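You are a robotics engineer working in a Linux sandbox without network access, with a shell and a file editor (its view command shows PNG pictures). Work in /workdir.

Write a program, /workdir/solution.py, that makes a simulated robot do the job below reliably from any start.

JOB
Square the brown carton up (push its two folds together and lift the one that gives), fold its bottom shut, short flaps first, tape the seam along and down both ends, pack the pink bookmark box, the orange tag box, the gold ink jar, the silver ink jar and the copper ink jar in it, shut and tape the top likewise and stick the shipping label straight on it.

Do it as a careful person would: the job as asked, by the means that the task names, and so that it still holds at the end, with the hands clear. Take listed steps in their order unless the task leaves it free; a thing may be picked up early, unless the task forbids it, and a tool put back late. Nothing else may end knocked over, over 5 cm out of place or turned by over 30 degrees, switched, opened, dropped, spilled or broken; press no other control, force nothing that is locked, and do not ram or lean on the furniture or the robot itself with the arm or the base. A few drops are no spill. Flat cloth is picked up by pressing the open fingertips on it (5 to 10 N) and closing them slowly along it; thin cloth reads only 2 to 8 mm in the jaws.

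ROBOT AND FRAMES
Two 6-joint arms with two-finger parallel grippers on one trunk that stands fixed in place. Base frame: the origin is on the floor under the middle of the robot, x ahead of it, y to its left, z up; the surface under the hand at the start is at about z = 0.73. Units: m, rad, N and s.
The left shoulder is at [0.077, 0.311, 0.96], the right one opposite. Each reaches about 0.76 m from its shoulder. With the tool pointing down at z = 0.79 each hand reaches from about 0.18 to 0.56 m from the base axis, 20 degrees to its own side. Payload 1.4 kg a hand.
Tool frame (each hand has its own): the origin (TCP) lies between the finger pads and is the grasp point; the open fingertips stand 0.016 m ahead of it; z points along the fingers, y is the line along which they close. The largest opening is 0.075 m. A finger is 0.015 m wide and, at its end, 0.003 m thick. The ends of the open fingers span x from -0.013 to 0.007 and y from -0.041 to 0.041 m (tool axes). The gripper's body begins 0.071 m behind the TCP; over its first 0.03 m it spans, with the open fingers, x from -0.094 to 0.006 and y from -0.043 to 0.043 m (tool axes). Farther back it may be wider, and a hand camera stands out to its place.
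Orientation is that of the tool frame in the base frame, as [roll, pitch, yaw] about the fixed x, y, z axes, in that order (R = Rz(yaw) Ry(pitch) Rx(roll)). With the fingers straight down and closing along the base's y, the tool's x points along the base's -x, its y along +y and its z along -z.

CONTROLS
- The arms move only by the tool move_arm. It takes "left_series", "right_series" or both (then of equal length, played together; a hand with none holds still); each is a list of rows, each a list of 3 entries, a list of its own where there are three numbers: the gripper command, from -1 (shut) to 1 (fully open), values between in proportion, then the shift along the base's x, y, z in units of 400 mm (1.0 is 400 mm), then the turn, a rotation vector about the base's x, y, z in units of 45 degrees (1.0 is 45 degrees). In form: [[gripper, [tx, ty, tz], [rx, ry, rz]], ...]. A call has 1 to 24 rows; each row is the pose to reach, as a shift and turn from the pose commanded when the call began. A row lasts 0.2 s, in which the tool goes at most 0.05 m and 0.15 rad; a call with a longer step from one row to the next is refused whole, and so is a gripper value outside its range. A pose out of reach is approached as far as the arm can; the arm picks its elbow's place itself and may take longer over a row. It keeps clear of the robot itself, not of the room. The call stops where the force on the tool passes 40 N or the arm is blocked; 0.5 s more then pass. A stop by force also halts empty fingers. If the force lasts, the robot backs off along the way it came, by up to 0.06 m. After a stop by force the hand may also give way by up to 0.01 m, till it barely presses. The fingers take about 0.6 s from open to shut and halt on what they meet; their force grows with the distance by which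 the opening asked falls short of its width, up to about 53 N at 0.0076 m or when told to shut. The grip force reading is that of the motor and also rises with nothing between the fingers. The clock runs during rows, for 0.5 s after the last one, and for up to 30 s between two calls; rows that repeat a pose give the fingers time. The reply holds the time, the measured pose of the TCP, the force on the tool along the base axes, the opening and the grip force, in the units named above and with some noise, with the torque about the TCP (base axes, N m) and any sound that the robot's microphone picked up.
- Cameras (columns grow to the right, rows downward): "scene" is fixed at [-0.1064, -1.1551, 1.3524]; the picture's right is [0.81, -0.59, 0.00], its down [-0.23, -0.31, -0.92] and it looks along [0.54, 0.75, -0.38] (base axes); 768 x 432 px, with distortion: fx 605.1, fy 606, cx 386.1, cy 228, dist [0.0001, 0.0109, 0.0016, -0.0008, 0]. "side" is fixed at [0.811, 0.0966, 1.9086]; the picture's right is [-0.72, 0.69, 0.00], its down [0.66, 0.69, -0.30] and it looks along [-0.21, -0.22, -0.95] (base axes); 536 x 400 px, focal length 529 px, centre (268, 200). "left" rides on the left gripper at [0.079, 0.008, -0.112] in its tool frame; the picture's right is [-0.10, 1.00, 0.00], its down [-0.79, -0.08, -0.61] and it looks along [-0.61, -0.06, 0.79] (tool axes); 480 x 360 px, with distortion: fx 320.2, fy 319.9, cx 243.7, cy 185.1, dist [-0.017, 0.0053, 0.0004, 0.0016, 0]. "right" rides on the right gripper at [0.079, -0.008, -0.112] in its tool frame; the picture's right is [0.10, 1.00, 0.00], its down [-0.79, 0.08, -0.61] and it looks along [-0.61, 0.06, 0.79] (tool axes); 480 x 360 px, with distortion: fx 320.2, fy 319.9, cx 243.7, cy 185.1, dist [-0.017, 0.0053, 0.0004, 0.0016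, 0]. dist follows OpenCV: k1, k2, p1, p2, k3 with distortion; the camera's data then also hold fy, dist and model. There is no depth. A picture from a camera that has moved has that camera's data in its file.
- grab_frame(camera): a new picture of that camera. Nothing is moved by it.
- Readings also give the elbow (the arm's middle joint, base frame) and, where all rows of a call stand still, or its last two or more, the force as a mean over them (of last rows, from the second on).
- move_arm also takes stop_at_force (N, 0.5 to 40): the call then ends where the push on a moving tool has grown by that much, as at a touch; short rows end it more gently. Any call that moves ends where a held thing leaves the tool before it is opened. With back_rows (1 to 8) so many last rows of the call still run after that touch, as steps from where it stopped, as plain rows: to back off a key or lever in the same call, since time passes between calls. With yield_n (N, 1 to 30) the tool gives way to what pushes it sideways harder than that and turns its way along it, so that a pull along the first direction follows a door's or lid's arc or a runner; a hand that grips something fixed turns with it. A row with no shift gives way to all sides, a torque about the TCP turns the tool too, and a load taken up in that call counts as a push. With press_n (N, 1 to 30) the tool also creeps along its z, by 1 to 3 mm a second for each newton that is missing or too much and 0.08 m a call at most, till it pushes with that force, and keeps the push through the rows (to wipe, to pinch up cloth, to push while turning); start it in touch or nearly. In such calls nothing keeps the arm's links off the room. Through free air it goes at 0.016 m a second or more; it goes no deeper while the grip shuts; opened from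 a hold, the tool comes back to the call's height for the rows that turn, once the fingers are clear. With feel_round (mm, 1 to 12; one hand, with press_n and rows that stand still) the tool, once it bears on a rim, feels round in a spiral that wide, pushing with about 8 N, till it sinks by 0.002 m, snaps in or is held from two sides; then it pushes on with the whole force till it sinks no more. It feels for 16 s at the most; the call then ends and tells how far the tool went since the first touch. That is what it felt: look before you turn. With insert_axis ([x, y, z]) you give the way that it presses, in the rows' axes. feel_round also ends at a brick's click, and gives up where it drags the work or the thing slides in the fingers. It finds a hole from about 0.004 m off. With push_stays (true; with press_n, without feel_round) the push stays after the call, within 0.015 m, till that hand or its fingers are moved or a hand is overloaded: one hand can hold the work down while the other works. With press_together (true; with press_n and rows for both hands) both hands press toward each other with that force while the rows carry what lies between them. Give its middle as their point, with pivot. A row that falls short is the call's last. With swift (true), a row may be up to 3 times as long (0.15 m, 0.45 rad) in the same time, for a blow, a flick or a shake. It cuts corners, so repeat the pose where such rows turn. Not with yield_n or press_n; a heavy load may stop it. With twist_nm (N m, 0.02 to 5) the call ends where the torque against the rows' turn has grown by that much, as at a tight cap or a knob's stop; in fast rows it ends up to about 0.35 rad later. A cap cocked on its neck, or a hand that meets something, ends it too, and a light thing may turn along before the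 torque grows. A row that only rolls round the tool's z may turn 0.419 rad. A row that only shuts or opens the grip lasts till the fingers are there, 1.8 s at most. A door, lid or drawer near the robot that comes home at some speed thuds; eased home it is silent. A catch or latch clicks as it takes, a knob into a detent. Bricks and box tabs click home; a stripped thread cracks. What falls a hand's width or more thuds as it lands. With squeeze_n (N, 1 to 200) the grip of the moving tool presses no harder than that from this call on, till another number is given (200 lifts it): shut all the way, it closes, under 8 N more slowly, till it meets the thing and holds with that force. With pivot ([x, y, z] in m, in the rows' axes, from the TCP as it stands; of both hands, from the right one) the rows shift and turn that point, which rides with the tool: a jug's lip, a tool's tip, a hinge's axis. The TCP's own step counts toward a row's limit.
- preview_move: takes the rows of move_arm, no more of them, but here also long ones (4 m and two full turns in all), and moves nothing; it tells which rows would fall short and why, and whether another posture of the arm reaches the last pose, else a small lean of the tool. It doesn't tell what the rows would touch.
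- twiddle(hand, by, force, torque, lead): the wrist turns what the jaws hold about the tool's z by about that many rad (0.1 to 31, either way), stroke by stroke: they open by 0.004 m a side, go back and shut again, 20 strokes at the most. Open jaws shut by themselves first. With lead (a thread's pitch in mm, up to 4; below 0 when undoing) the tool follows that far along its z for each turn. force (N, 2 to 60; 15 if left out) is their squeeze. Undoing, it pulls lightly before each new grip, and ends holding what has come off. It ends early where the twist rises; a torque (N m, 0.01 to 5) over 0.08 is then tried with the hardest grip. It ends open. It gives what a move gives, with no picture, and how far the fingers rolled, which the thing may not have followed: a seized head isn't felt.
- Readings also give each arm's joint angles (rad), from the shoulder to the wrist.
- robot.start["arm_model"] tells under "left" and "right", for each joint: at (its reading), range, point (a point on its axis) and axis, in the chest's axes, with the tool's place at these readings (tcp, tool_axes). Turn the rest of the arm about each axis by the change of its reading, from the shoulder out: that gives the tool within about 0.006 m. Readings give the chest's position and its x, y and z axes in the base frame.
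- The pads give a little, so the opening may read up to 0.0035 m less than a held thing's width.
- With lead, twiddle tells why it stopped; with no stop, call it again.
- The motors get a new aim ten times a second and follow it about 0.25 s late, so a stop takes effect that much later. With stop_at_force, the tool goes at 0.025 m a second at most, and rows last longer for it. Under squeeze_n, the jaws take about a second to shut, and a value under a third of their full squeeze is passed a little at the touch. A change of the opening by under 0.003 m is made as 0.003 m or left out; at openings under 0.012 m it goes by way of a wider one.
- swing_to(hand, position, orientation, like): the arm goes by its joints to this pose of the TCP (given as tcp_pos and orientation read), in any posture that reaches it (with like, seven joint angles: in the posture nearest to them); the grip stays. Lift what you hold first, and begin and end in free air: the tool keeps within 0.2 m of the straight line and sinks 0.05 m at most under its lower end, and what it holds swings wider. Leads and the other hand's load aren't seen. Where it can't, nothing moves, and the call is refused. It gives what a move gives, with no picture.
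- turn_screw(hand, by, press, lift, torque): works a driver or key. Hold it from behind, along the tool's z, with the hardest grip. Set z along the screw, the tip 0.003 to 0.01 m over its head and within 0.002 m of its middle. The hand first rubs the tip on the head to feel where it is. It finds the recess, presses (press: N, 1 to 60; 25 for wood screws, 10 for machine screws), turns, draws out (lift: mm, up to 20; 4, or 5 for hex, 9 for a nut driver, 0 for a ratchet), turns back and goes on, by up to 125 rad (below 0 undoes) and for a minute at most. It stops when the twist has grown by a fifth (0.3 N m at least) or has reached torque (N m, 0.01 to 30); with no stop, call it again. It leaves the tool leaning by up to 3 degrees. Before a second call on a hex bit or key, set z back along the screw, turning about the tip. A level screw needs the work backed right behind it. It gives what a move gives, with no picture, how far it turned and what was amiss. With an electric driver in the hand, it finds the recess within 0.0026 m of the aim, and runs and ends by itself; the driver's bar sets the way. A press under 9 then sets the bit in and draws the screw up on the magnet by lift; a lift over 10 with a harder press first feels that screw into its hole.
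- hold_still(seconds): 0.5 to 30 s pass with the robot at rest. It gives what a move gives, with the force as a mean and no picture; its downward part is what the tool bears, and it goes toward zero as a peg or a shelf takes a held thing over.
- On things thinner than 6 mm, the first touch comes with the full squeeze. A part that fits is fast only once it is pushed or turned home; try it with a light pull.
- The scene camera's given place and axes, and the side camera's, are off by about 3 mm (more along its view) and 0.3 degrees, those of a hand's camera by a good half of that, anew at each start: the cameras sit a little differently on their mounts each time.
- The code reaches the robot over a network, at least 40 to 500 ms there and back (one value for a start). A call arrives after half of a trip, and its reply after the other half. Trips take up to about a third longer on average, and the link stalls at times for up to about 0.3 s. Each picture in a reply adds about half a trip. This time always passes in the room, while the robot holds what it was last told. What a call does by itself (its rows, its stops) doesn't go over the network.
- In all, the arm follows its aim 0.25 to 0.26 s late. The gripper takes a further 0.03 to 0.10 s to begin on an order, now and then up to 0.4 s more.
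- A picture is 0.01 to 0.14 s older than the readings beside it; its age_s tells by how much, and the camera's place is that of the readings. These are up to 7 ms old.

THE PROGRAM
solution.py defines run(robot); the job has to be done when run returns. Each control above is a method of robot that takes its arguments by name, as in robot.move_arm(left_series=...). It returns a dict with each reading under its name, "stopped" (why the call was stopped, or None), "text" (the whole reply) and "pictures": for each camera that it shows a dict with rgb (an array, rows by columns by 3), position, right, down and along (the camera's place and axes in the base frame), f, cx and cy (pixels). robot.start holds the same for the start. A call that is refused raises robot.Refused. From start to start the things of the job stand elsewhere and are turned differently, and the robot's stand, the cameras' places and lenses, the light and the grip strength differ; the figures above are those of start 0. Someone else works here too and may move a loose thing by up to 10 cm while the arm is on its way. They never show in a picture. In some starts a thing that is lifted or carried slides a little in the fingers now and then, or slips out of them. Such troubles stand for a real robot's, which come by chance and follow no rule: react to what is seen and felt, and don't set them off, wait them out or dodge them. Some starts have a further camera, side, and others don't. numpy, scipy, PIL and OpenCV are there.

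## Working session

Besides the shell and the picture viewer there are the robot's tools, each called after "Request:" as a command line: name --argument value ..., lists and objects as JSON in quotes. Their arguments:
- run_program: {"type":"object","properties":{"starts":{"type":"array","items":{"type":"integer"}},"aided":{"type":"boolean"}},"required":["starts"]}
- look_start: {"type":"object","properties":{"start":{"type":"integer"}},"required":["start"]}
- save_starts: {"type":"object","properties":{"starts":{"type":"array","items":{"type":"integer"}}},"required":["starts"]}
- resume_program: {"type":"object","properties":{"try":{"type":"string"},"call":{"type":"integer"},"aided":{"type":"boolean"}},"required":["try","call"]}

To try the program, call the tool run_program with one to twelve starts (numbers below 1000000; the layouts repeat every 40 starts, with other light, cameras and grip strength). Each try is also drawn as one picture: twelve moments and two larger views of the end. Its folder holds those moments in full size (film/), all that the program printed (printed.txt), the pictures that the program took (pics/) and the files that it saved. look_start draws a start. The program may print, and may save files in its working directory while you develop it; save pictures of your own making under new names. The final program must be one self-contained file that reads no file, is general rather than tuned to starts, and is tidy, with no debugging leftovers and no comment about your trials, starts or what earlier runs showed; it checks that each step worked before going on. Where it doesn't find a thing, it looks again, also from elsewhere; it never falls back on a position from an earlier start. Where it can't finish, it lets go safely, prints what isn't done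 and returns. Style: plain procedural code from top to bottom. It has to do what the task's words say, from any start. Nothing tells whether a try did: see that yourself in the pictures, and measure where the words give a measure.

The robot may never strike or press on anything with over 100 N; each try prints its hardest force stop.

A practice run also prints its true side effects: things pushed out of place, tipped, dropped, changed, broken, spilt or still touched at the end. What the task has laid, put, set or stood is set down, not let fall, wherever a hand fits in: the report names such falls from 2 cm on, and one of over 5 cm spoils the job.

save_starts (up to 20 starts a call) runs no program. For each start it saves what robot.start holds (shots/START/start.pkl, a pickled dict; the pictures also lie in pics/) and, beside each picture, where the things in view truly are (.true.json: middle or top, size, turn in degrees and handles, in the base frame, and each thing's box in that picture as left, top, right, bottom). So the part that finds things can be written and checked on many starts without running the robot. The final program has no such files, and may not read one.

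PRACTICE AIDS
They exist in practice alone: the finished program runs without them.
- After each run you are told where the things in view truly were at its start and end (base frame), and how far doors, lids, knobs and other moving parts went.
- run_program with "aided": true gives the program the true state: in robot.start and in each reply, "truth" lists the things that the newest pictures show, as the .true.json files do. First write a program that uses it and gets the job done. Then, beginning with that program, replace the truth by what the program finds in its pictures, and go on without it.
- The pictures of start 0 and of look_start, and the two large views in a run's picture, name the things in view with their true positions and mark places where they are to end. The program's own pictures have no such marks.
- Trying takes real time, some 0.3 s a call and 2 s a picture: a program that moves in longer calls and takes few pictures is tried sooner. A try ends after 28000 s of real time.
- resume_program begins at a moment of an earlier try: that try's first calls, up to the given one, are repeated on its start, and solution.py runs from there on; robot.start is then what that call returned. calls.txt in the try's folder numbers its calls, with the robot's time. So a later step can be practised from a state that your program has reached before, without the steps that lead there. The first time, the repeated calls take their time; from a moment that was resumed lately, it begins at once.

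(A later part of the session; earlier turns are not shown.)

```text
truly, at the end (base frame, m): brown carton middle [0.497, -0.194, 0.782], turned -49.0 degrees; pink bookmark box middle [0.479, -0.235, 0.749], turned 134.0 degrees; brown carton inside top [0.439, -0.245, 0.738], turned -49.0 degrees; orange tag box middle [0.444, -0.299, 0.753], turned 131.0 degrees; gold ink jar middle [0.513, -0.291, 0.781], turned 158.0 degrees; silver ink jar middle [0.48, -0.254, 0.781], turned -150.0 degrees; shipping label middle [0.465, -0.231, 0.836], turned -139.0 degrees; brown carton back top flap middle [0.411, -0.271, 0.833], turned to 89.8 degrees (shut 90.0, open 0.0); brown carton right top flap middle [0.488, -0.301, 0.829], turned to 90.0 degrees (shut 90.0, open 0.0); brown carton back wall middle [0.382, -0.296, 0.782], turned to 90.6 degrees (shut 90.0, open 0.0); brown carton right wall middle [0.513, -0.33, 0.782], turned to 89.4 degrees (shut 90.0, open 0.0); brown carton front top flap middle [0.468, -0.219, 0.833], turned to 90.3 degrees (shut 90.0, open 0.0); brown carton left top flap middle [0.392, -0.19, 0.828], turned to 92.1 degrees (shut 90.0, open 0.0); red tape gun middle [0.418, -0.632, 0.759], turned 25.0 degrees; brown carton back bottom flap middle [0.411, -0.271, 0.732], turned to 90.0 degrees (shut 90.0, open 0.0); orange t-shirt middle [0.601, 0.253, 0.766], its own corners (two of the hem, then the upper outer ends) [[0.605, 0.174, 0.735], [0.597, 0.246, 0.735], [0.699, 0.302, 0.735], [0.524, 0.198, 0.735]], the middle of its top edge [0.624, 0.337, 0.739], 21% lying open
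truly, parts that move: brown carton front bottom flap turns from 90 (shut) to 0 (open) degrees: 0 at the start, 0 to 90.4 on the way, 90 at the end; brown carton left bottom flap turns from 90 (shut) to 0 (open) degrees: 0 at the start, -1.4 to 100.2 on the way, 89.7 at the end; brown carton left wall turns from 90 (shut) to 0 (open) degrees: 2 at the start, 2 to 135 on the way, 89.4 at the end; brown carton back bottom flap turns from 90 (shut) to 0 (open) degrees: 0 at the start, -3.9 to 90.3 on the way, 90 at the end; brown carton back wall turns from 90 (shut) to 0 (open) degrees: 178 at the start, 45 to 178 on the way, 90.6 at the end; brown carton right bottom flap turns from 90 (shut) to 0 (open) degrees: -0 at the start, -3 to 172 on the way, 89.8 at the end; brown carton right wall turns from 90 (shut) to 0 (open) degrees: 2 at the start, 2 to 135 on the way, 89.4 at the end; brown carton left top flap turns from 90 (shut) to 0 (open) degrees: 0 at the start, -0.6 to 172 on the way, 92.1 at the end
While squaring the carton up: the fold does not give.
While shutting and taping the bottom: the long flaps do not go down.
The carton is packed, taped and labelled.

start 258: the program ran to its end; ended at 1803 s after 981 calls; force stops 0; side effects: none; picture: runs/103_start258/film.png
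truly, at the start (base frame, m): brown carton middle [0.403, -0.201, 0.732], turned -104.0 degrees; pink bookmark box middle [0.338, 0.05, 0.746], turned -92.0 degrees; brown carton inside top [0.36, -0.19, 0.808], turned -104.0 degrees; orange tag box middle [0.423, 0.047, 0.75], turned -92.0 degrees; gold ink jar middle [0.503, 0.109, 0.754], turned -92.0 degrees; silver ink jar middle [0.501, 0.045, 0.754], turned -92.0 degrees; copper ink jar middle [0.499, -0.019, 0.754], turned -92.0 degrees; shipping label middle [0.653, -0.008, 0.805], turned -93.0 degrees; brown carton left bottom flap middle [0.33, -0.146, 0.738], turned to 0.0 degrees (shut 90.0, open 0.0); brown carton front bottom flap middle [0.317, -0.179, 0.732], turned to 0.0 degrees (shut 90.0, open 0.0); brown carton left wall middle [0.412, -0.167, 0.738], turned to 2.0 degrees (shut 90.0, open 0.0); brown carton back bottom flap middle [0.28, -0.324, 0.741], turned to 0.0 degrees (shut 90.0, open 0.0); brown carton back wall middle [0.366, -0.346, 0.741], turned to 178.0 degrees (shut 90.0, open 0.0); brown carton right bottom flap middle [0.275, -0.359, 0.734], turned to -0.0 degrees (shut 90.0, open 0.0); brown carton left top flap middle [0.494, -0.188, 0.738], turned to 0.0 degrees (shut 90.0, open 0.0); brown carton front top flap middle [0.489, -0.223, 0.732], turned to 0.0 degrees (shut 90.0, open 0.0)
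truly, at the end (base frame, m): brown carton middle [0.487, -0.148, 0.782], turned -47.0 degrees; pink bookmark box middle [0.467, -0.193, 0.749], turned 134.0 degrees; orange tag box middle [0.433, -0.253, 0.753], turned -52.0 degrees; gold ink jar middle [0.501, -0.24, 0.781], turned 153.0 degrees; silver ink jar middle [0.471, -0.205, 0.781], turned -148.0 degrees; copper ink jar middle [0.452, -0.263, 0.789], turned -147.0 degrees; shipping label middle [0.446, -0.177, 0.836], turned -138.0 degrees; brown carton back top flap middle [0.402, -0.226, 0.833], turned to 89.9 degrees (shut 90.0, open 0.0); brown carton right top flap middle [0.482, -0.253, 0.829], turned to 89.9 degrees (shut 90.0, open 0.0); brown carton back wall middle [0.374, -0.252, 0.782], turned to 89.3 degrees (shut 90.0, open 0.0); brown carton right wall middle [0.507, -0.282, 0.782], turned to 90.7 degrees (shut 90.0, open 0.0); red tape gun middle [0.468, -0.589, 0.759], turned -1.0 degrees; brown carton front top flap middle [0.459, -0.174, 0.833], turned to 90.3 degrees (shut 90.0, open 0.0); brown carton left top flap middle [0.38, -0.147, 0.828], turned to 92.0 degrees (shut 90.0, open 0.0); brown carton back bottom flap middle [0.402, -0.226, 0.732], turned to 90.0 degrees (shut 90.0, open 0.0); brown carton right bottom flap middle [0.482, -0.253, 0.735], turned to 89.7 degrees (shut 90.0, open 0.0)
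truly, parts that move: brown carton left bottom flap turns from 90 (shut) to 0 (open) degrees: 0 at the start, -0.6 to 100.3 on the way, 89.7 at the end; brown carton front bottom flap turns from 90 (shut) to 0 (open) degrees: 0 at the start, -1.1 to 90.4 on the way, 90 at the end; brown carton left wall turns from 90 (shut) to 0 (open) degrees: 2 at the start, 2 to 135 on the way, 90.7 at the end; brown carton back bottom flap turns from 90 (shut) to 0 (open) degrees: 0 at the start, -1.9 to 90.3 on the way, 90 at the end; brown carton back wall turns from 90 (shut) to 0 (open) degrees: 178 at the start, 45 to 178 on the way, 89.3 at the end; brown carton right bottom flap turns from 90 (shut) to 0 (open) degrees: -0 at the start, -3.7 to 172 on the way, 89.7 at the end; brown carton left top flap turns from 90 (shut) to 0 (open) degrees: 0 at the start, -4.4 to 172 on the way, 92 at the end; brown carton front top flap turns from 90 (shut) to 0 (open) degrees: 0 at the start, 0 to 90.3 on the way, 90.3 at the end
While shutting and taping the bottom: the tape does not run down both ends.
The carton is packed, taped and labelled.

start 259: the program ran to its end; ended at 361 s after 185 calls; force stops 0; side effects: none; picture: runs/103_start259/film.png
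truly, at the start (base frame, m): brown carton middle [0.46, -0.105, 0.732], turned -90.0 degrees; pink bookmark box middle [0.385, 0.155, 0.746], turned -90.0 degrees; brown carton inside top [0.415, -0.105, 0.808], turned -90.0 degrees; orange tag box middle [0.47, 0.155, 0.75], turned -90.0 degrees; gold ink jar middle [0.548, 0.219, 0.754], turned -90.0 degrees; silver ink jar middle [0.548, 0.155, 0.754], turned -90.0 degrees; copper ink jar middle [0.548, 0.091, 0.754], turned -90.0 degrees; shipping label middle [0.677, 0.09, 0.805], turned -90.0 degrees; brown carton left bottom flap middle [0.375, -0.07, 0.738], turned to 0.0 degrees (shut 90.0, open 0.0); brown carton front bottom flap middle [0.371, -0.105, 0.732], turned to 0.0 degrees (shut 90.0, open 0.0); order tray middle [0.465, 0.155, 0.735], turned -90.0 degrees; brown carton left wall middle [0.46, -0.07, 0.738], turned to 2.0 degrees (shut 90.0, open 0.0); brown carton back bottom flap middle [0.371, -0.255, 0.741], turned to 0.0 degrees (shut 90.0, open 0.0); brown carton right bottom flap middle [0.375, -0.29, 0.734], turned to -0.0 degrees (shut 90.0, open 0.0); brown carton back wall middle [0.46, -0.255, 0.741], turned to 178.0 degrees (shut 90.0, open 0.0); brown carton left top flap middle [0.545, -0.07, 0.738], turned to 0.0 degrees (shut 90.0, open 0.0)
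truly, at the end (base frame, m): brown carton middle [0.461, -0.25, 0.732], turned -62.0 degrees; pink bookmark box middle [0.385, 0.155, 0.746], turned -90.0 degrees; brown carton inside top [0.422, -0.271, 0.808], turned -62.0 degrees; orange tag box middle [0.47, 0.155, 0.75], turned -90.0 degrees; gold ink jar middle [0.548, 0.219, 0.754], turned -90.0 degrees; silver ink jar middle [0.548, 0.155, 0.754], turned -90.0 degrees; copper ink jar middle [0.548, 0.091, 0.754], turned -90.0 degrees; shipping label middle [0.677, 0.09, 0.805], turned -90.0 degrees; brown carton back bottom flap middle [0.43, -0.38, 0.847], turned to 0.0 degrees (shut 90.0, open 0.0); brown carton back wall middle [0.508, -0.338, 0.847], turned to 131.9 degrees (shut 90.0, open 0.0); brown carton right bottom flap middle [0.462, -0.433, 0.788], turned to -0.0 degrees (shut 90.0, open 0.0); brown carton right wall middle [0.537, -0.393, 0.788], turned to 48.1 degrees (shut 90.0, open 0.0); brown carton left bottom flap middle [0.357, -0.236, 0.791], turned to 0.0 degrees (shut 90.0, open 0.0); brown carton front bottom flap middle [0.383, -0.292, 0.732], turned to 0.2 degrees (shut 90.0, open 0.0); brown carton back top flap middle [0.586, -0.297, 0.847], turned to 0.0 degrees (shut 90.0, open 0.0); red tape gun middle [0.53, -0.5, 0.759], turned 10.0 degrees
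truly, parts that move: brown carton left bottom flap turns from 90 (shut) to 0 (open) degrees: 0 at the start, 0 to 0 on the way, 0 at the end; brown carton front bottom flap turns from 90 (shut) to 0 (open) degrees: 0 at the start, 0 to 0.3 on the way, 0.2 at the end; brown carton left wall turns from 90 (shut) to 0 (open) degrees: 2 at the start, 2 to 100.9 on the way, 48.1 at the end; brown carton back bottom flap turns from 90 (shut) to 0 (open) degrees: 0 at the start, 0 to 0 on the way, 0 at the end; brown carton right bottom flap turns from 90 (shut) to 0 (open) degrees: -0 at the start, -0 to -0 on the way, -0 at the end; brown carton back wall turns from 90 (shut) to 0 (open) degrees: 178 at the start, 79.1 to 178 on the way, 131.9 at the end; brown carton left top flap turns from 90 (shut) to 0 (open) degrees: 0 at the start, 0 to 4.7 on the way, 1.4 at the end; brown carton right wall turns from 90 (shut) to 0 (open) degrees: 2 at the start, 2 to 100.9 on the way, 48.1 at the end
While squaring the carton up: the carton does not stay square.
While squaring the carton up: the fold did not lift.
While squaring the carton up: the carton is not as it should be.
While squaring the carton up: the carton is not as it should be.
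Not done: squaring the carton up; standing it on its top; shutting and taping the bottom; turning the carton over; packing the pink bookmark box; packing the orange tag box; packing the gold ink jar; packing the silver ink jar; packing the copper ink jar; shutting and taping the top; taking the label; laying the label on; rubbing the label on; putting the tape gun back.

start 260: the program ran to its end; ended at 339 s after 151 calls; force stops 2, the hardest at 40 N; side effects: none; picture: runs/103_start260/film.png
truly, at the start (base frame, m): brown carton middle [0.397, -0.085, 0.732], turned -102.0 degrees; pink bookmark box middle [0.341, 0.164, 0.746], turned -91.0 degrees; brown carton inside top [0.354, -0.075, 0.808], turned -102.0 degrees; orange tag box middle [0.426, 0.163, 0.75], turned -91.0 degrees; gold ink jar middle [0.505, 0.226, 0.754], turned -91.0 degrees; silver ink jar middle [0.504, 0.162, 0.754], turned -91.0 degrees; copper ink jar middle [0.503, 0.098, 0.754], turned -91.0 degrees; shipping label middle [0.6, 0.093, 0.805], turned -100.0 degrees; brown carton left bottom flap middle [0.322, -0.032, 0.738], turned to 0.0 degrees (shut 90.0, open 0.0); brown carton front bottom flap middle [0.311, -0.066, 0.732], turned to 0.0 degrees (shut 90.0, open 0.0); order tray middle [0.421, 0.163, 0.735], turned -91.0 degrees; brown carton left wall middle [0.405, -0.05, 0.738], turned to 2.0 degrees (shut 90.0, open 0.0); brown carton back bottom flap middle [0.279, -0.212, 0.741], turned to 0.0 degrees (shut 90.0, open 0.0); brown carton back wall middle [0.365, -0.231, 0.741], turned to 178.0 degrees (shut 90.0, open 0.0); brown carton left top flap middle [0.488, -0.069, 0.738], turned to 0.0 degrees (shut 90.0, open 0.0); brown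 carton front top flap middle [0.484, -0.104, 0.732], turned to 0.0 degrees (shut 90.0, open 0.0)
truly, at the end (base frame, m): pink bookmark box middle [0.341, 0.164, 0.746], turned -91.0 degrees; brown carton inside top [0.343, -0.136, 0.808], turned -100.0 degrees; orange tag box middle [0.426, 0.163, 0.75], turned -91.0 degrees; gold ink jar middle [0.505, 0.226, 0.754], turned -91.0 degrees; silver ink jar middle [0.504, 0.162, 0.754], turned -91.0 degrees; copper ink jar middle [0.503, 0.098, 0.754], turned -91.0 degrees; shipping label middle [0.6, 0.093, 0.805], turned -100.0 degrees; red tape gun middle [0.476, -0.477, 0.759], turned 9.0 degrees; brown carton right wall middle [0.356, -0.326, 0.734], turned to 2.0 degrees (shut 90.0, open 0.0); brown carton right top flap middle [0.44, -0.34, 0.734], turned to -0.0 degrees (shut 90.0, open 0.0); brown carton back wall middle [0.362, -0.291, 0.741], turned to 178.0 degrees (shut 90.0, open 0.0); brown carton right bottom flap middle [0.272, -0.311, 0.734], turned to 0.0 degrees (shut 90.0, open 0.0); brown carton back top flap middle [0.45, -0.306, 0.741], turned to 0.0 degrees (shut 90.0, open 0.0); brown carton back bottom flap middle [0.274, -0.276, 0.741], turned to 0.0 degrees (shut 90.0, open 0.0); order tray middle [0.421, 0.163, 0.735], turned -91.0 degrees; orange t-shirt middle [0.651, 0.403, 0.766], its own corners (two of the hem, then the upper outer ends) [[0.655, 0.324, 0.735], [0.647, 0.396, 0.735], [0.749, 0.452, 0.735], [0.574, 0.348, 0.735]], the middle of its top edge [0.674, 0.487, 0.739], 21% lying open
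truly, parts that move: brown carton left bottom flap turns from 90 (shut) to 0 (open) degrees: 0 at the start, 0 to 0 on the way, 0 at the end; brown carton front bottom flap turns from 90 (shut) to 0 (open) degrees: 0 at the start, 0 to 0 on the way, 0 at the end; brown carton left wall turns from 90 (shut) to 0 (open) degrees: 2 at the start, 2 to 10.8 on the way, 2 at the end; brown carton back bottom flap turns from 90 (shut) to 0 (open) degrees: 0 at the start, 0 to 0 on the way, 0 at the end; brown carton back wall turns from 90 (shut) to 0 (open) degrees: 178 at the start, 169.2 to 178 on the way, 178 at the end; brown carton left top flap turns from 90 (shut) to 0 (open) degrees: 0 at the start, 0 to 0 on the way, 0 at the end; brown carton front top flap turns from 90 (shut) to 0 (open) degrees: 0 at the start, 0 to 0 on the way, 0 at the end; brown carton right bottom flap turns from 90 (shut) to 0 (open) degrees: -0 at the start, -0 to -0 on the way, 0 at the end
While squaring the carton up: the fold did not lift.
While squaring the carton up: the carton does not give.
While squaring the carton up: the carton is not as it should be.
While squaring the carton up: the carton is not as it should be.
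Not done: squaring the carton up; standing it on its top; shutting and taping the bottom; turning the carton over; packing the pink bookmark box; packing the orange tag box; packing the gold ink jar; packing the silver ink jar; packing the copper ink jar; shutting and taping the top; taking the label; laying the label on; rubbing the label on; putting the tape gun back.

start 261: the program ran to its end; ended at 1804 s after 823 calls; force stops 0; side effects: none; picture: runs/103_start261/film.png
truly, at the start (base frame, m): brown carton middle [0.479, -0.189, 0.732], turned -91.0 degrees; pink bookmark box middle [0.395, 0.085, 0.746], turned -83.0 degrees; brown carton inside top [0.434, -0.188, 0.808], turned -91.0 degrees; orange tag box middle [0.48, 0.094, 0.75], turned -83.0 degrees; gold ink jar middle [0.55, 0.167, 0.754], turned -83.0 degrees; silver ink jar middle [0.557, 0.103, 0.754], turned -83.0 degrees; copper ink jar middle [0.564, 0.04, 0.754], turned -83.0 degrees; shipping label middle [0.669, 0.047, 0.805], turned -97.0 degrees; brown carton left bottom flap middle [0.395, -0.152, 0.738], turned to 0.0 degrees (shut 90.0, open 0.0); brown carton front bottom flap middle [0.39, -0.187, 0.732], turned to 0.0 degrees (shut 90.0, open 0.0); brown carton left wall middle [0.48, -0.154, 0.738], turned to 2.0 degrees (shut 90.0, open 0.0); brown carton back bottom flap middle [0.387, -0.337, 0.741], turned to 0.0 degrees (shut 90.0, open 0.0); brown carton back wall middle [0.476, -0.339, 0.741], turned to 178.0 degrees (shut 90.0, open 0.0); brown carton right bottom flap middle [0.39, -0.372, 0.734], turned to -0.0 degrees (shut 90.0, open 0.0); brown carton left top flap middle [0.565, -0.155, 0.738], turned to 0.0 degrees (shut 90.0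, open 0.0); brown carton front top flap middle [0.568, -0.191, 0.732], turned to 0.0 degrees (shut 90.0, open 0.0)
truly, at the end (base frame, m): brown carton middle [0.496, -0.136, 0.782], turned -39.0 degrees; pink bookmark box middle [0.481, -0.176, 0.749], turned 142.0 degrees; orange tag box middle [0.463, -0.248, 0.753], turned -39.0 degrees; gold ink jar middle [0.522, -0.217, 0.781], turned -111.0 degrees; silver ink jar middle [0.488, -0.193, 0.781], turned -176.0 degrees; copper ink jar middle [0.483, -0.26, 0.789], turned -145.0 degrees; shipping label middle [0.465, -0.174, 0.836], turned -129.0 degrees; brown carton back top flap middle [0.422, -0.224, 0.833], turned to 90.0 degrees (shut 90.0, open 0.0); brown carton back wall middle [0.398, -0.254, 0.782], turned to 89.4 degrees (shut 90.0, open 0.0); brown carton right top flap middle [0.505, -0.241, 0.829], turned to 89.9 degrees (shut 90.0, open 0.0); brown carton right wall middle [0.534, -0.265, 0.782], turned to 90.6 degrees (shut 90.0, open 0.0); brown carton left top flap middle [0.389, -0.149, 0.827], turned to 93.2 degrees (shut 90.0, open 0.0); brown carton front top flap middle [0.472, -0.165, 0.833], turned to 90.2 degrees (shut 90.0, open 0.0); red tape gun middle [0.535, -0.566, 0.759], turned 3.0 degrees; brown carton back bottom flap middle [0.422, -0.224, 0.732], turned to 90.0 degrees (shut 90.0, open 0.0); brown carton right bottom flap middle [0.505, -0.241, 0.735], turned to 89.7 degrees (shut 90.0, open 0.0)
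truly, parts that move: brown carton left bottom flap turns from 90 (shut) to 0 (open) degrees: 0 at the start, 0 to 92 on the way, 89.7 at the end; brown carton front bottom flap turns from 90 (shut) to 0 (open) degrees: 0 at the start, -0.8 to 90.3 on the way, 90 at the end; brown carton left wall turns from 90 (shut) to 0 (open) degrees: 2 at the start, 2 to 135 on the way, 90.6 at the end; brown carton back bottom flap turns from 90 (shut) to 0 (open) degrees: 0 at the start, -2.1 to 90.3 on the way, 90 at the end; brown carton back wall turns from 90 (shut) to 0 (open) degrees: 178 at the start, 45 to 178 on the way, 89.4 at the end; brown carton right bottom flap turns from 90 (shut) to 0 (open) degrees: -0 at the start, -3.9 to 172 on the way, 89.7 at the end; brown carton left top flap turns from 90 (shut) to 0 (open) degrees: 0 at the start, -3.2 to 172 on the way, 93.2 at the end; brown carton front top flap turns from 90 (shut) to 0 (open) degrees: 0 at the start, -2 to 90.3 on the way, 90.2 at the end
The carton is packed, taped and labelled.

start 262: the program ran to its end; ended at 1339 s after 671 calls; force stops 0; side effects: none; picture: runs/103_start262/film.png
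truly, at the start (base frame, m): brown carton middle [0.439, -0.134, 0.732], turned -79.0 degrees; pink bookmark box middle [0.345, 0.162, 0.746], turned -94.0 degrees; brown carton inside top [0.395, -0.143, 0.808], turned -79.0 degrees; orange tag box middle [0.429, 0.157, 0.75], turned -94.0 degrees; gold ink jar middle [0.511, 0.216, 0.754], turned -94.0 degrees; silver ink jar middle [0.507, 0.152, 0.754], turned -94.0 degrees; copper ink jar middle [0.503, 0.088, 0.754], turned -94.0 degrees; shipping label middle [0.617, 0.084, 0.805], turned -90.0 degrees; brown carton left bottom flap middle [0.348, -0.117, 0.738], turned to 0.0 degrees (shut 90.0, open 0.0); brown carton front bottom flap middle [0.352, -0.152, 0.732], turned to 0.0 degrees (shut 90.0, open 0.0); brown carton left wall middle [0.432, -0.1, 0.738], turned to 2.0 degrees (shut 90.0, open 0.0); brown carton left top flap middle [0.515, -0.083, 0.738], turned to 0.0 degrees (shut 90.0, open 0.0); brown carton front top flap middle [0.526, -0.117, 0.732], turned to 0.0 degrees (shut 90.0, open 0.0); brown carton back bottom flap middle [0.381, -0.299, 0.741], turned to 0.0 degrees (shut 90.0, open 0.0); brown carton back wall middle [0.469, -0.281, 0.741], turned to 178.0 degrees (shut 90.0, open 0.0); brown carton right bottom flap middle [0.392, -0.333, 0.734], turned to -0.0 degrees (shut 90.0, open 0.0)
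truly, at the end (base frame, m): brown carton middle [0.489, -0.145, 0.782], turned -43.0 degrees; pink bookmark box middle [0.476, -0.19, 0.749], turned -43.0 degrees; brown carton inside top [0.437, -0.201, 0.738], turned -43.0 degrees; orange tag box middle [0.448, -0.255, 0.753], turned -46.0 degrees; gold ink jar middle [0.515, -0.235, 0.781], turned 98.0 degrees; silver ink jar middle [0.273, -0.053, 0.75], turned 161.0 degrees; copper ink jar middle [0.503, 0.088, 0.754], turned -94.0 degrees; shipping label middle [0.617, 0.084, 0.805], turned -90.0 degrees; brown carton back top flap middle [0.386, -0.259, 0.871], turned to 0.1 degrees (shut 90.0, open 0.0); brown carton right top flap middle [0.52, -0.278, 0.867], turned to -1.5 degrees (shut 90.0, open 0.0); brown carton back wall middle [0.386, -0.259, 0.782], turned to 90.7 degrees (shut 90.0, open 0.0); red tape gun middle [0.427, -0.597, 0.759], turned 44.0 degrees; brown carton right wall middle [0.52, -0.278, 0.782], turned to 89.3 degrees (shut 90.0, open 0.0); brown carton left top flap middle [0.355, -0.126, 0.867], turned to -0.2 degrees (shut 90.0, open 0.0); order tray middle [0.424, 0.157, 0.735], turned -94.0 degrees; brown carton back bottom flap middle [0.412, -0.231, 0.732], turned to 90.0 degrees (shut 90.0, open 0.0)
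truly, parts that move: brown carton left bottom flap turns from 90 (shut) to 0 (open) degrees: 0 at the start, -1.8 to 99.4 on the way, 89.7 at the end; brown carton front bottom flap turns from 90 (shut) to 0 (open) degrees: 0 at the start, -2 to 90.4 on the way, 90 at the end; brown carton left wall turns from 90 (shut) to 0 (open) degrees: 2 at the start, 2 to 135 on the way, 89.3 at the end; brown carton left top flap turns from 90 (shut) to 0 (open) degrees: 0 at the start, -4.5 to 0.2 on the way, -0.2 at the end; brown carton front top flap turns from 90 (shut) to 0 (open) degrees: 0 at the start, -2.2 to 2.8 on the way, 1.2 at the end; brown carton back bottom flap turns from 90 (shut) to 0 (open) degrees: 0 at the start, -17.5 to 90.3 on the way, 90 at the end; brown carton back wall turns from 90 (shut) to 0 (open) degrees: 178 at the start, 45 to 178 on the way, 90.7 at the end; brown carton right bottom flap turns from 90 (shut) to 0 (open) degrees: -0 at the start, -1.7 to 172 on the way, 89.7 at the end
While packing the silver ink jar: the silver ink jar was moved.
While packing the silver ink jar: the silver ink jar is out of reach.
While packing the silver ink jar: the silver ink jar is not to be found.
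While packing the silver ink jar: the silver ink jar is not to be found.
Not done: packing the silver ink jar; packing the copper ink jar; shutting and taping the top; taking the label; laying the label on; rubbing the label on; putting the tape gun back.

start 264: the program ran to its end; ended at 2088 s after 888 calls; force stops 0; side effects: none; picture: runs/103_start264/film.png
truly, at the start (base frame, m): brown carton middle [0.5, -0.157, 0.732], turned -83.0 degrees; pink bookmark box middle [0.435, 0.105, 0.746], turned -90.0 degrees; brown carton inside top [0.456, -0.162, 0.808], turned -83.0 degrees; orange tag box middle [0.52, 0.105, 0.75], turned -90.0 degrees; gold ink jar middle [0.598, 0.169, 0.754], turned -90.0 degrees; silver ink jar middle [0.598, 0.105, 0.754], turned -90.0 degrees; copper ink jar middle [0.598, 0.041, 0.754], turned -90.0 degrees; shipping label middle [0.747, 0.03, 0.805], turned -69.0 degrees; brown carton left bottom flap middle [0.411, -0.133, 0.738], turned to 0.0 degrees (shut 90.0, open 0.0); order tray middle [0.515, 0.105, 0.735], turned -90.0 degrees; brown carton front bottom flap middle [0.412, -0.168, 0.732], turned to 0.0 degrees (shut 90.0, open 0.0); brown carton left wall middle [0.495, -0.122, 0.738], turned to 2.0 degrees (shut 90.0, open 0.0); brown carton back bottom flap middle [0.431, -0.317, 0.741], turned to 0.0 degrees (shut 90.0, open 0.0); brown carton right bottom flap middle [0.439, -0.351, 0.734], turned to -0.0 degrees (shut 90.0, open 0.0); brown carton back wall middle [0.519, -0.305, 0.741], turned to 178.0 degrees (shut 90.0, open 0.0); brown carton left top flap middle [0.58, -0.111, 0.738], turned to 0.0 degrees (shut 90.0, open 0.0)
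truly, at the end (base frame, m): brown carton middle [0.503, -0.135, 0.782], turned -43.0 degrees; pink bookmark box middle [0.49, -0.178, 0.749], turned 138.0 degrees; orange tag box middle [0.458, -0.239, 0.753], turned 132.0 degrees; gold ink jar middle [0.532, -0.226, 0.781], turned 162.0 degrees; silver ink jar middle [0.498, -0.198, 0.781], turned 144.0 degrees; copper ink jar middle [0.482, -0.259, 0.789], turned -170.0 degrees; shipping label middle [0.471, -0.172, 0.836], turned -132.0 degrees; brown carton back top flap middle [0.427, -0.221, 0.833], turned to 90.0 degrees (shut 90.0, open 0.0); brown carton back wall middle [0.401, -0.249, 0.782], turned to 90.9 degrees (shut 90.0, open 0.0); brown carton right top flap middle [0.506, -0.242, 0.829], turned to 89.9 degrees (shut 90.0, open 0.0); brown carton right wall middle [0.535, -0.268, 0.782], turned to 89.1 degrees (shut 90.0, open 0.0); brown carton left top flap middle [0.398, -0.142, 0.827], turned to 93.8 degrees (shut 90.0, open 0.0); brown carton front top flap middle [0.477, -0.163, 0.833], turned to 90.2 degrees (shut 90.0, open 0.0); red tape gun middle [0.535, -0.587, 0.759], turned 9.0 degrees; brown carton back bottom flap middle [0.427, -0.221, 0.732], turned to 90.0 degrees (shut 90.0, open 0.0); brown carton right bottom flap middle [0.506, -0.242, 0.735], turned to 89.7 degrees (shut 90.0, open 0.0)
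truly, parts that move: brown carton left bottom flap turns from 90 (shut) to 0 (open) degrees: 0 at the start, -0.8 to 92.5 on the way, 89.7 at the end; brown carton front bottom flap turns from 90 (shut) to 0 (open) degrees: 0 at the start, 0 to 90.3 on the way, 90 at the end; brown carton left wall turns from 90 (shut) to 0 (open) degrees: 2 at the start, 2 to 135 on the way, 89.1 at the end; brown carton back bottom flap turns from 90 (shut) to 0 (open) degrees: 0 at the start, -1.8 to 90.3 on the way, 90 at the end; brown carton right bottom flap turns from 90 (shut) to 0 (open) degrees: -0 at the start, -2.6 to 172 on the way, 89.7 at the end; brown carton back wall turns from 90 (shut) to 0 (open) degrees: 178 at the start, 45 to 178 on the way, 90.9 at the end; brown carton left top flap turns from 90 (shut) to 0 (open) degrees: 0 at the start, -3.2 to 172 on the way, 93.8 at the end; brown carton right wall turns from 90 (shut) to 0 (open) degrees: 2 at the start, 2 to 135 on the way, 89.1 at the end
While packing the orange tag box: the orange tag box was moved.
The carton is packed, taped and labelled.

start 265: the program ran to its end; ended at 337 s after 143 calls; force stops 1, the hardest at 40 N; side effects: none; picture: runs/103_start265/film.png
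truly, at the start (base frame, m): brown carton middle [0.446, -0.14, 0.732], turned -101.0 degrees; pink bookmark box middle [0.385, 0.161, 0.746], turned -98.0 degrees; brown carton inside top [0.402, -0.132, 0.808], turned -101.0 degrees; orange tag box middle [0.469, 0.149, 0.75], turned -98.0 degrees; gold ink jar middle [0.556, 0.202, 0.754], turned -98.0 degrees; silver ink jar middle [0.546, 0.138, 0.754], turned -98.0 degrees; copper ink jar middle [0.537, 0.075, 0.754], turned -98.0 degrees; shipping label middle [0.674, 0.084, 0.805], turned -84.0 degrees; brown carton front bottom flap middle [0.359, -0.124, 0.732], turned to 0.0 degrees (shut 90.0, open 0.0); brown carton left bottom flap middle [0.369, -0.09, 0.738], turned to 0.0 degrees (shut 90.0, open 0.0); brown carton back bottom flap middle [0.331, -0.271, 0.741], turned to 0.0 degrees (shut 90.0, open 0.0); brown carton left wall middle [0.452, -0.105, 0.738], turned to 2.0 degrees (shut 90.0, open 0.0); brown carton back wall middle [0.419, -0.287, 0.741], turned to 178.0 degrees (shut 90.0, open 0.0); order tray middle [0.464, 0.15, 0.735], turned -98.0 degrees; brown carton right bottom flap middle [0.329, -0.306, 0.734], turned to -0.0 degrees (shut 90.0, open 0.0); brown carton right wall middle [0.412, -0.322, 0.734], turned to 2.0 degrees (shut 90.0, open 0.0)
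truly, at the end (base frame, m): brown carton middle [0.412, -0.195, 0.732], turned -98.0 degrees; pink bookmark box middle [0.385, 0.161, 0.746], turned -98.0 degrees; brown carton inside top [0.368, -0.189, 0.808], turned -98.0 degrees; orange tag box middle [0.469, 0.149, 0.75], turned -98.0 degrees; gold ink jar middle [0.556, 0.202, 0.754], turned -98.0 degrees; silver ink jar middle [0.546, 0.138, 0.754], turned -98.0 degrees; copper ink jar middle [0.537, 0.075, 0.754], turned -98.0 degrees; shipping label middle [0.674, 0.084, 0.805], turned -84.0 degrees; brown carton right wall middle [0.388, -0.378, 0.734], turned to 2.0 degrees (shut 90.0, open 0.0); brown carton back wall middle [0.392, -0.343, 0.741], turned to 178.0 degrees (shut 90.0, open 0.0); brown carton right bottom flap middle [0.304, -0.367, 0.734], turned to -0.0 degrees (shut 90.0, open 0.0); brown carton back bottom flap middle [0.304, -0.332, 0.741], turned to 0.1 degrees (shut 90.0, open 0.0); brown carton right top flap middle [0.472, -0.389, 0.734], turned to -0.0 degrees (shut 90.0, open 0.0); brown carton back top flap middle [0.48, -0.355, 0.741], turned to 0.0 degrees (shut 90.0, open 0.0); red tape gun middle [0.528, -0.493, 0.759], turned 25.0 degrees; order tray middle [0.464, 0.15, 0.735], turned -98.0 degrees
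truly, parts that move: brown carton front bottom flap turns from 90 (shut) to 0 (open) degrees: 0 at the start, 0 to 0 on the way, 0 at the end; brown carton left bottom flap turns from 90 (shut) to 0 (open) degrees: 0 at the start, 0 to 0 on the way, 0 at the end; brown carton back bottom flap turns from 90 (shut) to 0 (open) degrees: 0 at the start, 0 to 0.1 on the way, 0.1 at the end; brown carton left wall turns from 90 (shut) to 0 (open) degrees: 2 at the start, 2 to 2 on the way, 2 at the end; brown carton back wall turns from 90 (shut) to 0 (open) degrees: 178 at the start, 178 to 178 on the way, 178 at the end; brown carton right bottom flap turns from 90 (shut) to 0 (open) degrees: -0 at the start, -0 to -0 on the way, -0 at the end; brown carton right wall turns from 90 (shut) to 0 (open) degrees: 2 at the start, 2 to 2 on the way, 2 at the end; brown carton left top flap turns from 90 (shut) to 0 (open) degrees: 0 at the start, 0 to 0 on the way, 0 at the end
While squaring the carton up: the carton is not as it should be.
While squaring the carton up: the carton is not as it should be.
While squaring the carton up: the carton is not as it should be.
While squaring the carton up: the carton is not as it should be.
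Not done: squaring the carton up; standing it on its top; shutting and taping the bottom; turning the carton over; packing the pink bookmark box; packing the orange tag box; packing the gold ink jar; packing the silver ink jar; packing the copper ink jar; shutting and taping the top; taking the label; laying the label on; rubbing the label on; putting the tape gun back.

start 267: the program ran to its end; ended at 2289 s after 1057 calls; force stops 1, the hardest at 40 N; side effects: none; picture: runs/103_start267/film.png
truly, at the start (base frame, m): brown carton middle [0.407, -0.133, 0.732], turned -90.0 degrees; pink bookmark box middle [0.38, 0.106, 0.746], turned -89.0 degrees; brown carton inside top [0.362, -0.134, 0.808], turned -90.0 degrees; orange tag box middle [0.465, 0.107, 0.75], turned -89.0 degrees; gold ink jar middle [0.542, 0.172, 0.754], turned -89.0 degrees; silver ink jar middle [0.543, 0.108, 0.754], turned -89.0 degrees; copper ink jar middle [0.544, 0.044, 0.754], turned -89.0 degrees; shipping label middle [0.678, 0.043, 0.805], turned -90.0 degrees; brown carton left bottom flap middle [0.321, -0.099, 0.738], turned to 0.0 degrees (shut 90.0, open 0.0); brown carton front bottom flap middle [0.318, -0.134, 0.732], turned to 0.0 degrees (shut 90.0, open 0.0); brown carton left wall middle [0.406, -0.098, 0.738], turned to 2.0 degrees (shut 90.0, open 0.0); brown carton back bottom flap middle [0.318, -0.284, 0.741], turned to 0.0 degrees (shut 90.0, open 0.0); brown carton left top flap middle [0.491, -0.098, 0.738], turned to 0.0 degrees (shut 90.0, open 0.0); brown carton back wall middle [0.407, -0.283, 0.741], turned to 178.0 degrees (shut 90.0, open 0.0); brown carton right bottom flap middle [0.322, -0.319, 0.734], turned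 to -0.0 degrees (shut 90.0, open 0.0); brown carton front top flap middle [0.495, -0.133, 0.732], turned to 0.0 degrees (shut 90.0, open 0.0)
truly, at the end (base frame, m): brown carton middle [0.511, -0.126, 0.782], turned -47.0 degrees; orange tag box middle [0.463, -0.234, 0.753], turned 132.0 degrees; copper ink jar middle [0.473, -0.237, 0.789], turned -160.0 degrees; shipping label middle [0.474, -0.161, 0.836], turned -138.0 degrees; brown carton back top flap middle [0.43, -0.208, 0.833], turned to 90.1 degrees (shut 90.0, open 0.0); brown carton back wall middle [0.402, -0.234, 0.782], turned to 92.3 degrees (shut 90.0, open 0.0); brown carton right top flap middle [0.505, -0.235, 0.829], turned to 89.9 degrees (shut 90.0, open 0.0); red tape gun middle [0.517, -0.556, 0.759], turned 4.0 degrees; brown carton right wall middle [0.532, -0.262, 0.782], turned to 87.7 degrees (shut 90.0, open 0.0); brown carton front top flap middle [0.483, -0.152, 0.833], turned to 90.2 degrees (shut 90.0, open 0.0); brown carton left top flap middle [0.408, -0.125, 0.827], turned to 93.7 degrees (shut 90.0, open 0.0); brown carton back bottom flap middle [0.43, -0.208, 0.732], turned to 90.0 degrees (shut 90.0, open 0.0); order tray middle [0.46, 0.107, 0.735], turned -89.0 degrees; brown carton left wall middle [0.381, -0.098, 0.782], turned to 87.7 degrees (shut 90.0, open 0.0); orange t-shirt middle [0.701, 0.353, 0.766], its own corners (two of the hem, then the upper outer ends) [[0.705, 0.274, 0.735], [0.697, 0.346, 0.735], [0.799, 0.403, 0.735], [0.624, 0.299, 0.735]], the middle of its top edge [0.723, 0.437, 0.739], 21% lying open; shirt basket middle [0.71, 0.35, 0.772], turned 0.0 degrees
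truly, parts that move: brown carton left bottom flap turns from 90 (shut) to 0 (open) degrees: 0 at the start, 0 to 90 on the way, 89.7 at the end; brown carton front bottom flap turns from 90 (shut) to 0 (open) degrees: 0 at the start, 0 to 90.3 on the way, 90 at the end; brown carton left wall turns from 90 (shut) to 0 (open) degrees: 2 at the start, 2 to 135 on the way, 87.7 at the end; brown carton back bottom flap turns from 90 (shut) to 0 (open) degrees: 0 at the start, -1.9 to 90.3 on the way, 90 at the end; brown carton left top flap turns from 90 (shut) to 0 (open) degrees: 0 at the start, -1.5 to 172 on the way, 93.7 at the end; brown carton back wall turns from 90 (shut) to 0 (open) degrees: 178 at the start, 45 to 178 on the way, 92.3 at the end; brown carton right bottom flap turns from 90 (shut) to 0 (open) degrees: -0 at the start, -4.2 to 172 on the way, 89.7 at the end; brown carton front top flap turns from 90 (shut) to 0 (open) degrees: 0 at the start, -2 to 90.3 on the way, 90.2 at the end
While shutting and taping the bottom: the tape tore.
While packing the pink bookmark box: a pose is out of the right arm's reach.
While packing the pink bookmark box: a pose is out of the right arm's reach.
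While packing the pink bookmark box: a pose is out of the right arm's reach.
While letting go: a pose is out of the right arm's reach.
The carton is packed, taped and labelled.

start 268: the program ran to its end; ended at 720 s after 327 calls; force stops 0; side effects: none; picture: runs/103_start268/film.png
truly, at the start (base frame, m): brown carton middle [0.381, -0.248, 0.732], turned -86.0 degrees; pink bookmark box middle [0.286, 0.007, 0.746], turned -90.0 degrees; brown carton inside top [0.336, -0.251, 0.808], turned -86.0 degrees; orange tag box middle [0.371, 0.007, 0.75], turned -90.0 degrees; gold ink jar middle [0.449, 0.071, 0.754], turned -90.0 degrees; silver ink jar middle [0.449, 0.007, 0.754], turned -90.0 degrees; copper ink jar middle [0.449, -0.057, 0.754], turned -90.0 degrees; shipping label middle [0.56, -0.053, 0.805], turned -98.0 degrees; brown carton left bottom flap middle [0.293, -0.219, 0.738], turned to 0.0 degrees (shut 90.0, open 0.0); brown carton front bottom flap middle [0.292, -0.255, 0.732], turned to 0.0 degrees (shut 90.0, open 0.0); brown carton left wall middle [0.378, -0.213, 0.738], turned to 2.0 degrees (shut 90.0, open 0.0); brown carton back wall middle [0.391, -0.398, 0.741], turned to 178.0 degrees (shut 90.0, open 0.0); brown carton back bottom flap middle [0.303, -0.404, 0.741], turned to 0.0 degrees (shut 90.0, open 0.0); brown carton left top flap middle [0.463, -0.207, 0.738], turned to 0.0 degrees (shut 90.0, open 0.0); brown carton front top flap middle [0.469, -0.242, 0.732], turned to 0.0 degrees (shut 90.0, open 0.0); brown carton right bottom flap middle [0.309, -0.439, 0.734], turned to -0.0 degrees (shut 90.0, open 0.0)
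truly, at the end (base frame, m): brown carton middle [0.498, -0.21, 0.856], turned 130.0 degrees; pink bookmark box middle [0.286, 0.007, 0.746], turned -90.0 degrees; brown carton inside top [0.439, -0.259, 0.901], turned 130.0 degrees; orange tag box middle [0.371, 0.007, 0.75], turned -90.0 degrees; gold ink jar middle [0.449, 0.071, 0.754], turned -90.0 degrees; silver ink jar middle [0.449, 0.007, 0.754], turned -90.0 degrees; copper ink jar middle [0.449, -0.057, 0.754], turned -90.0 degrees; shipping label middle [0.56, -0.053, 0.805], turned -98.0 degrees; brown carton back bottom flap middle [0.377, -0.303, 0.945], turned to 1.4 degrees (shut 90.0, open 0.0); brown carton left bottom flap middle [0.508, -0.344, 0.941], turned to 0.0 degrees (shut 90.0, open 0.0); brown carton back wall middle [0.376, -0.304, 0.856], turned to 92.1 degrees (shut 90.0, open 0.0); brown carton left wall middle [0.508, -0.344, 0.856], turned to 87.9 degrees (shut 90.0, open 0.0); brown carton right bottom flap middle [0.387, -0.198, 0.921], turned to 62.2 degrees (shut 90.0, open 0.0); brown carton back top flap middle [0.377, -0.304, 0.768], turned to 0.7 degrees (shut 90.0, open 0.0); brown carton front bottom flap middle [0.498, -0.211, 0.945], turned to 0.2 degrees (shut 90.0, open 0.0); red tape gun middle [0.421, -0.593, 0.759], turned 45.0 degrees
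truly, parts that move: brown carton left bottom flap turns from 90 (shut) to 0 (open) degrees: 0 at the start, 0 to 0 on the way, 0 at the end; brown carton front bottom flap turns from 90 (shut) to 0 (open) degrees: 0 at the start, 0 to 0.2 on the way, 0.2 at the end; brown carton left wall turns from 90 (shut) to 0 (open) degrees: 2 at the start, 2 to 135 on the way, 87.9 at the end; brown carton back wall turns from 90 (shut) to 0 (open) degrees: 178 at the start, 45 to 178 on the way, 92.1 at the end; brown carton back bottom flap turns from 90 (shut) to 0 (open) degrees: 0 at the start, -1.8 to 1.6 on the way, 1.4 at the end; brown carton left top flap turns from 90 (shut) to 0 (open) degrees: 0 at the start, 0 to 0 on the way, 0 at the end; brown carton front top flap turns from 90 (shut) to 0 (open) degrees: 0 at the start, 0 to 0.8 on the way, 0.8 at the end; brown carton right bottom flap turns from 90 (shut) to 0 (open) degrees: -0 at the start, -3.1 to 117.1 on the way, 62.2 at the end
While squaring the carton up: the fold does not give.
While standing it on its top: the carton is not as it should be.
While shutting and taping the bottom: the carton is not as it should be.
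While shutting and taping the bottom: the carton is not as it should be.
While shutting and taping the bottom: the carton is not as it should be.
While shutting and taping the bottom: the carton is not as it should be.
Not done: shutting and taping the bottom; turning the carton over; packing the pink bookmark box; packing the orange tag box; packing the gold ink jar; packing the silver ink jar; packing the copper ink jar; shutting and taping the top; taking the label; laying the label on; rubbing the label on; putting the tape gun back.
```

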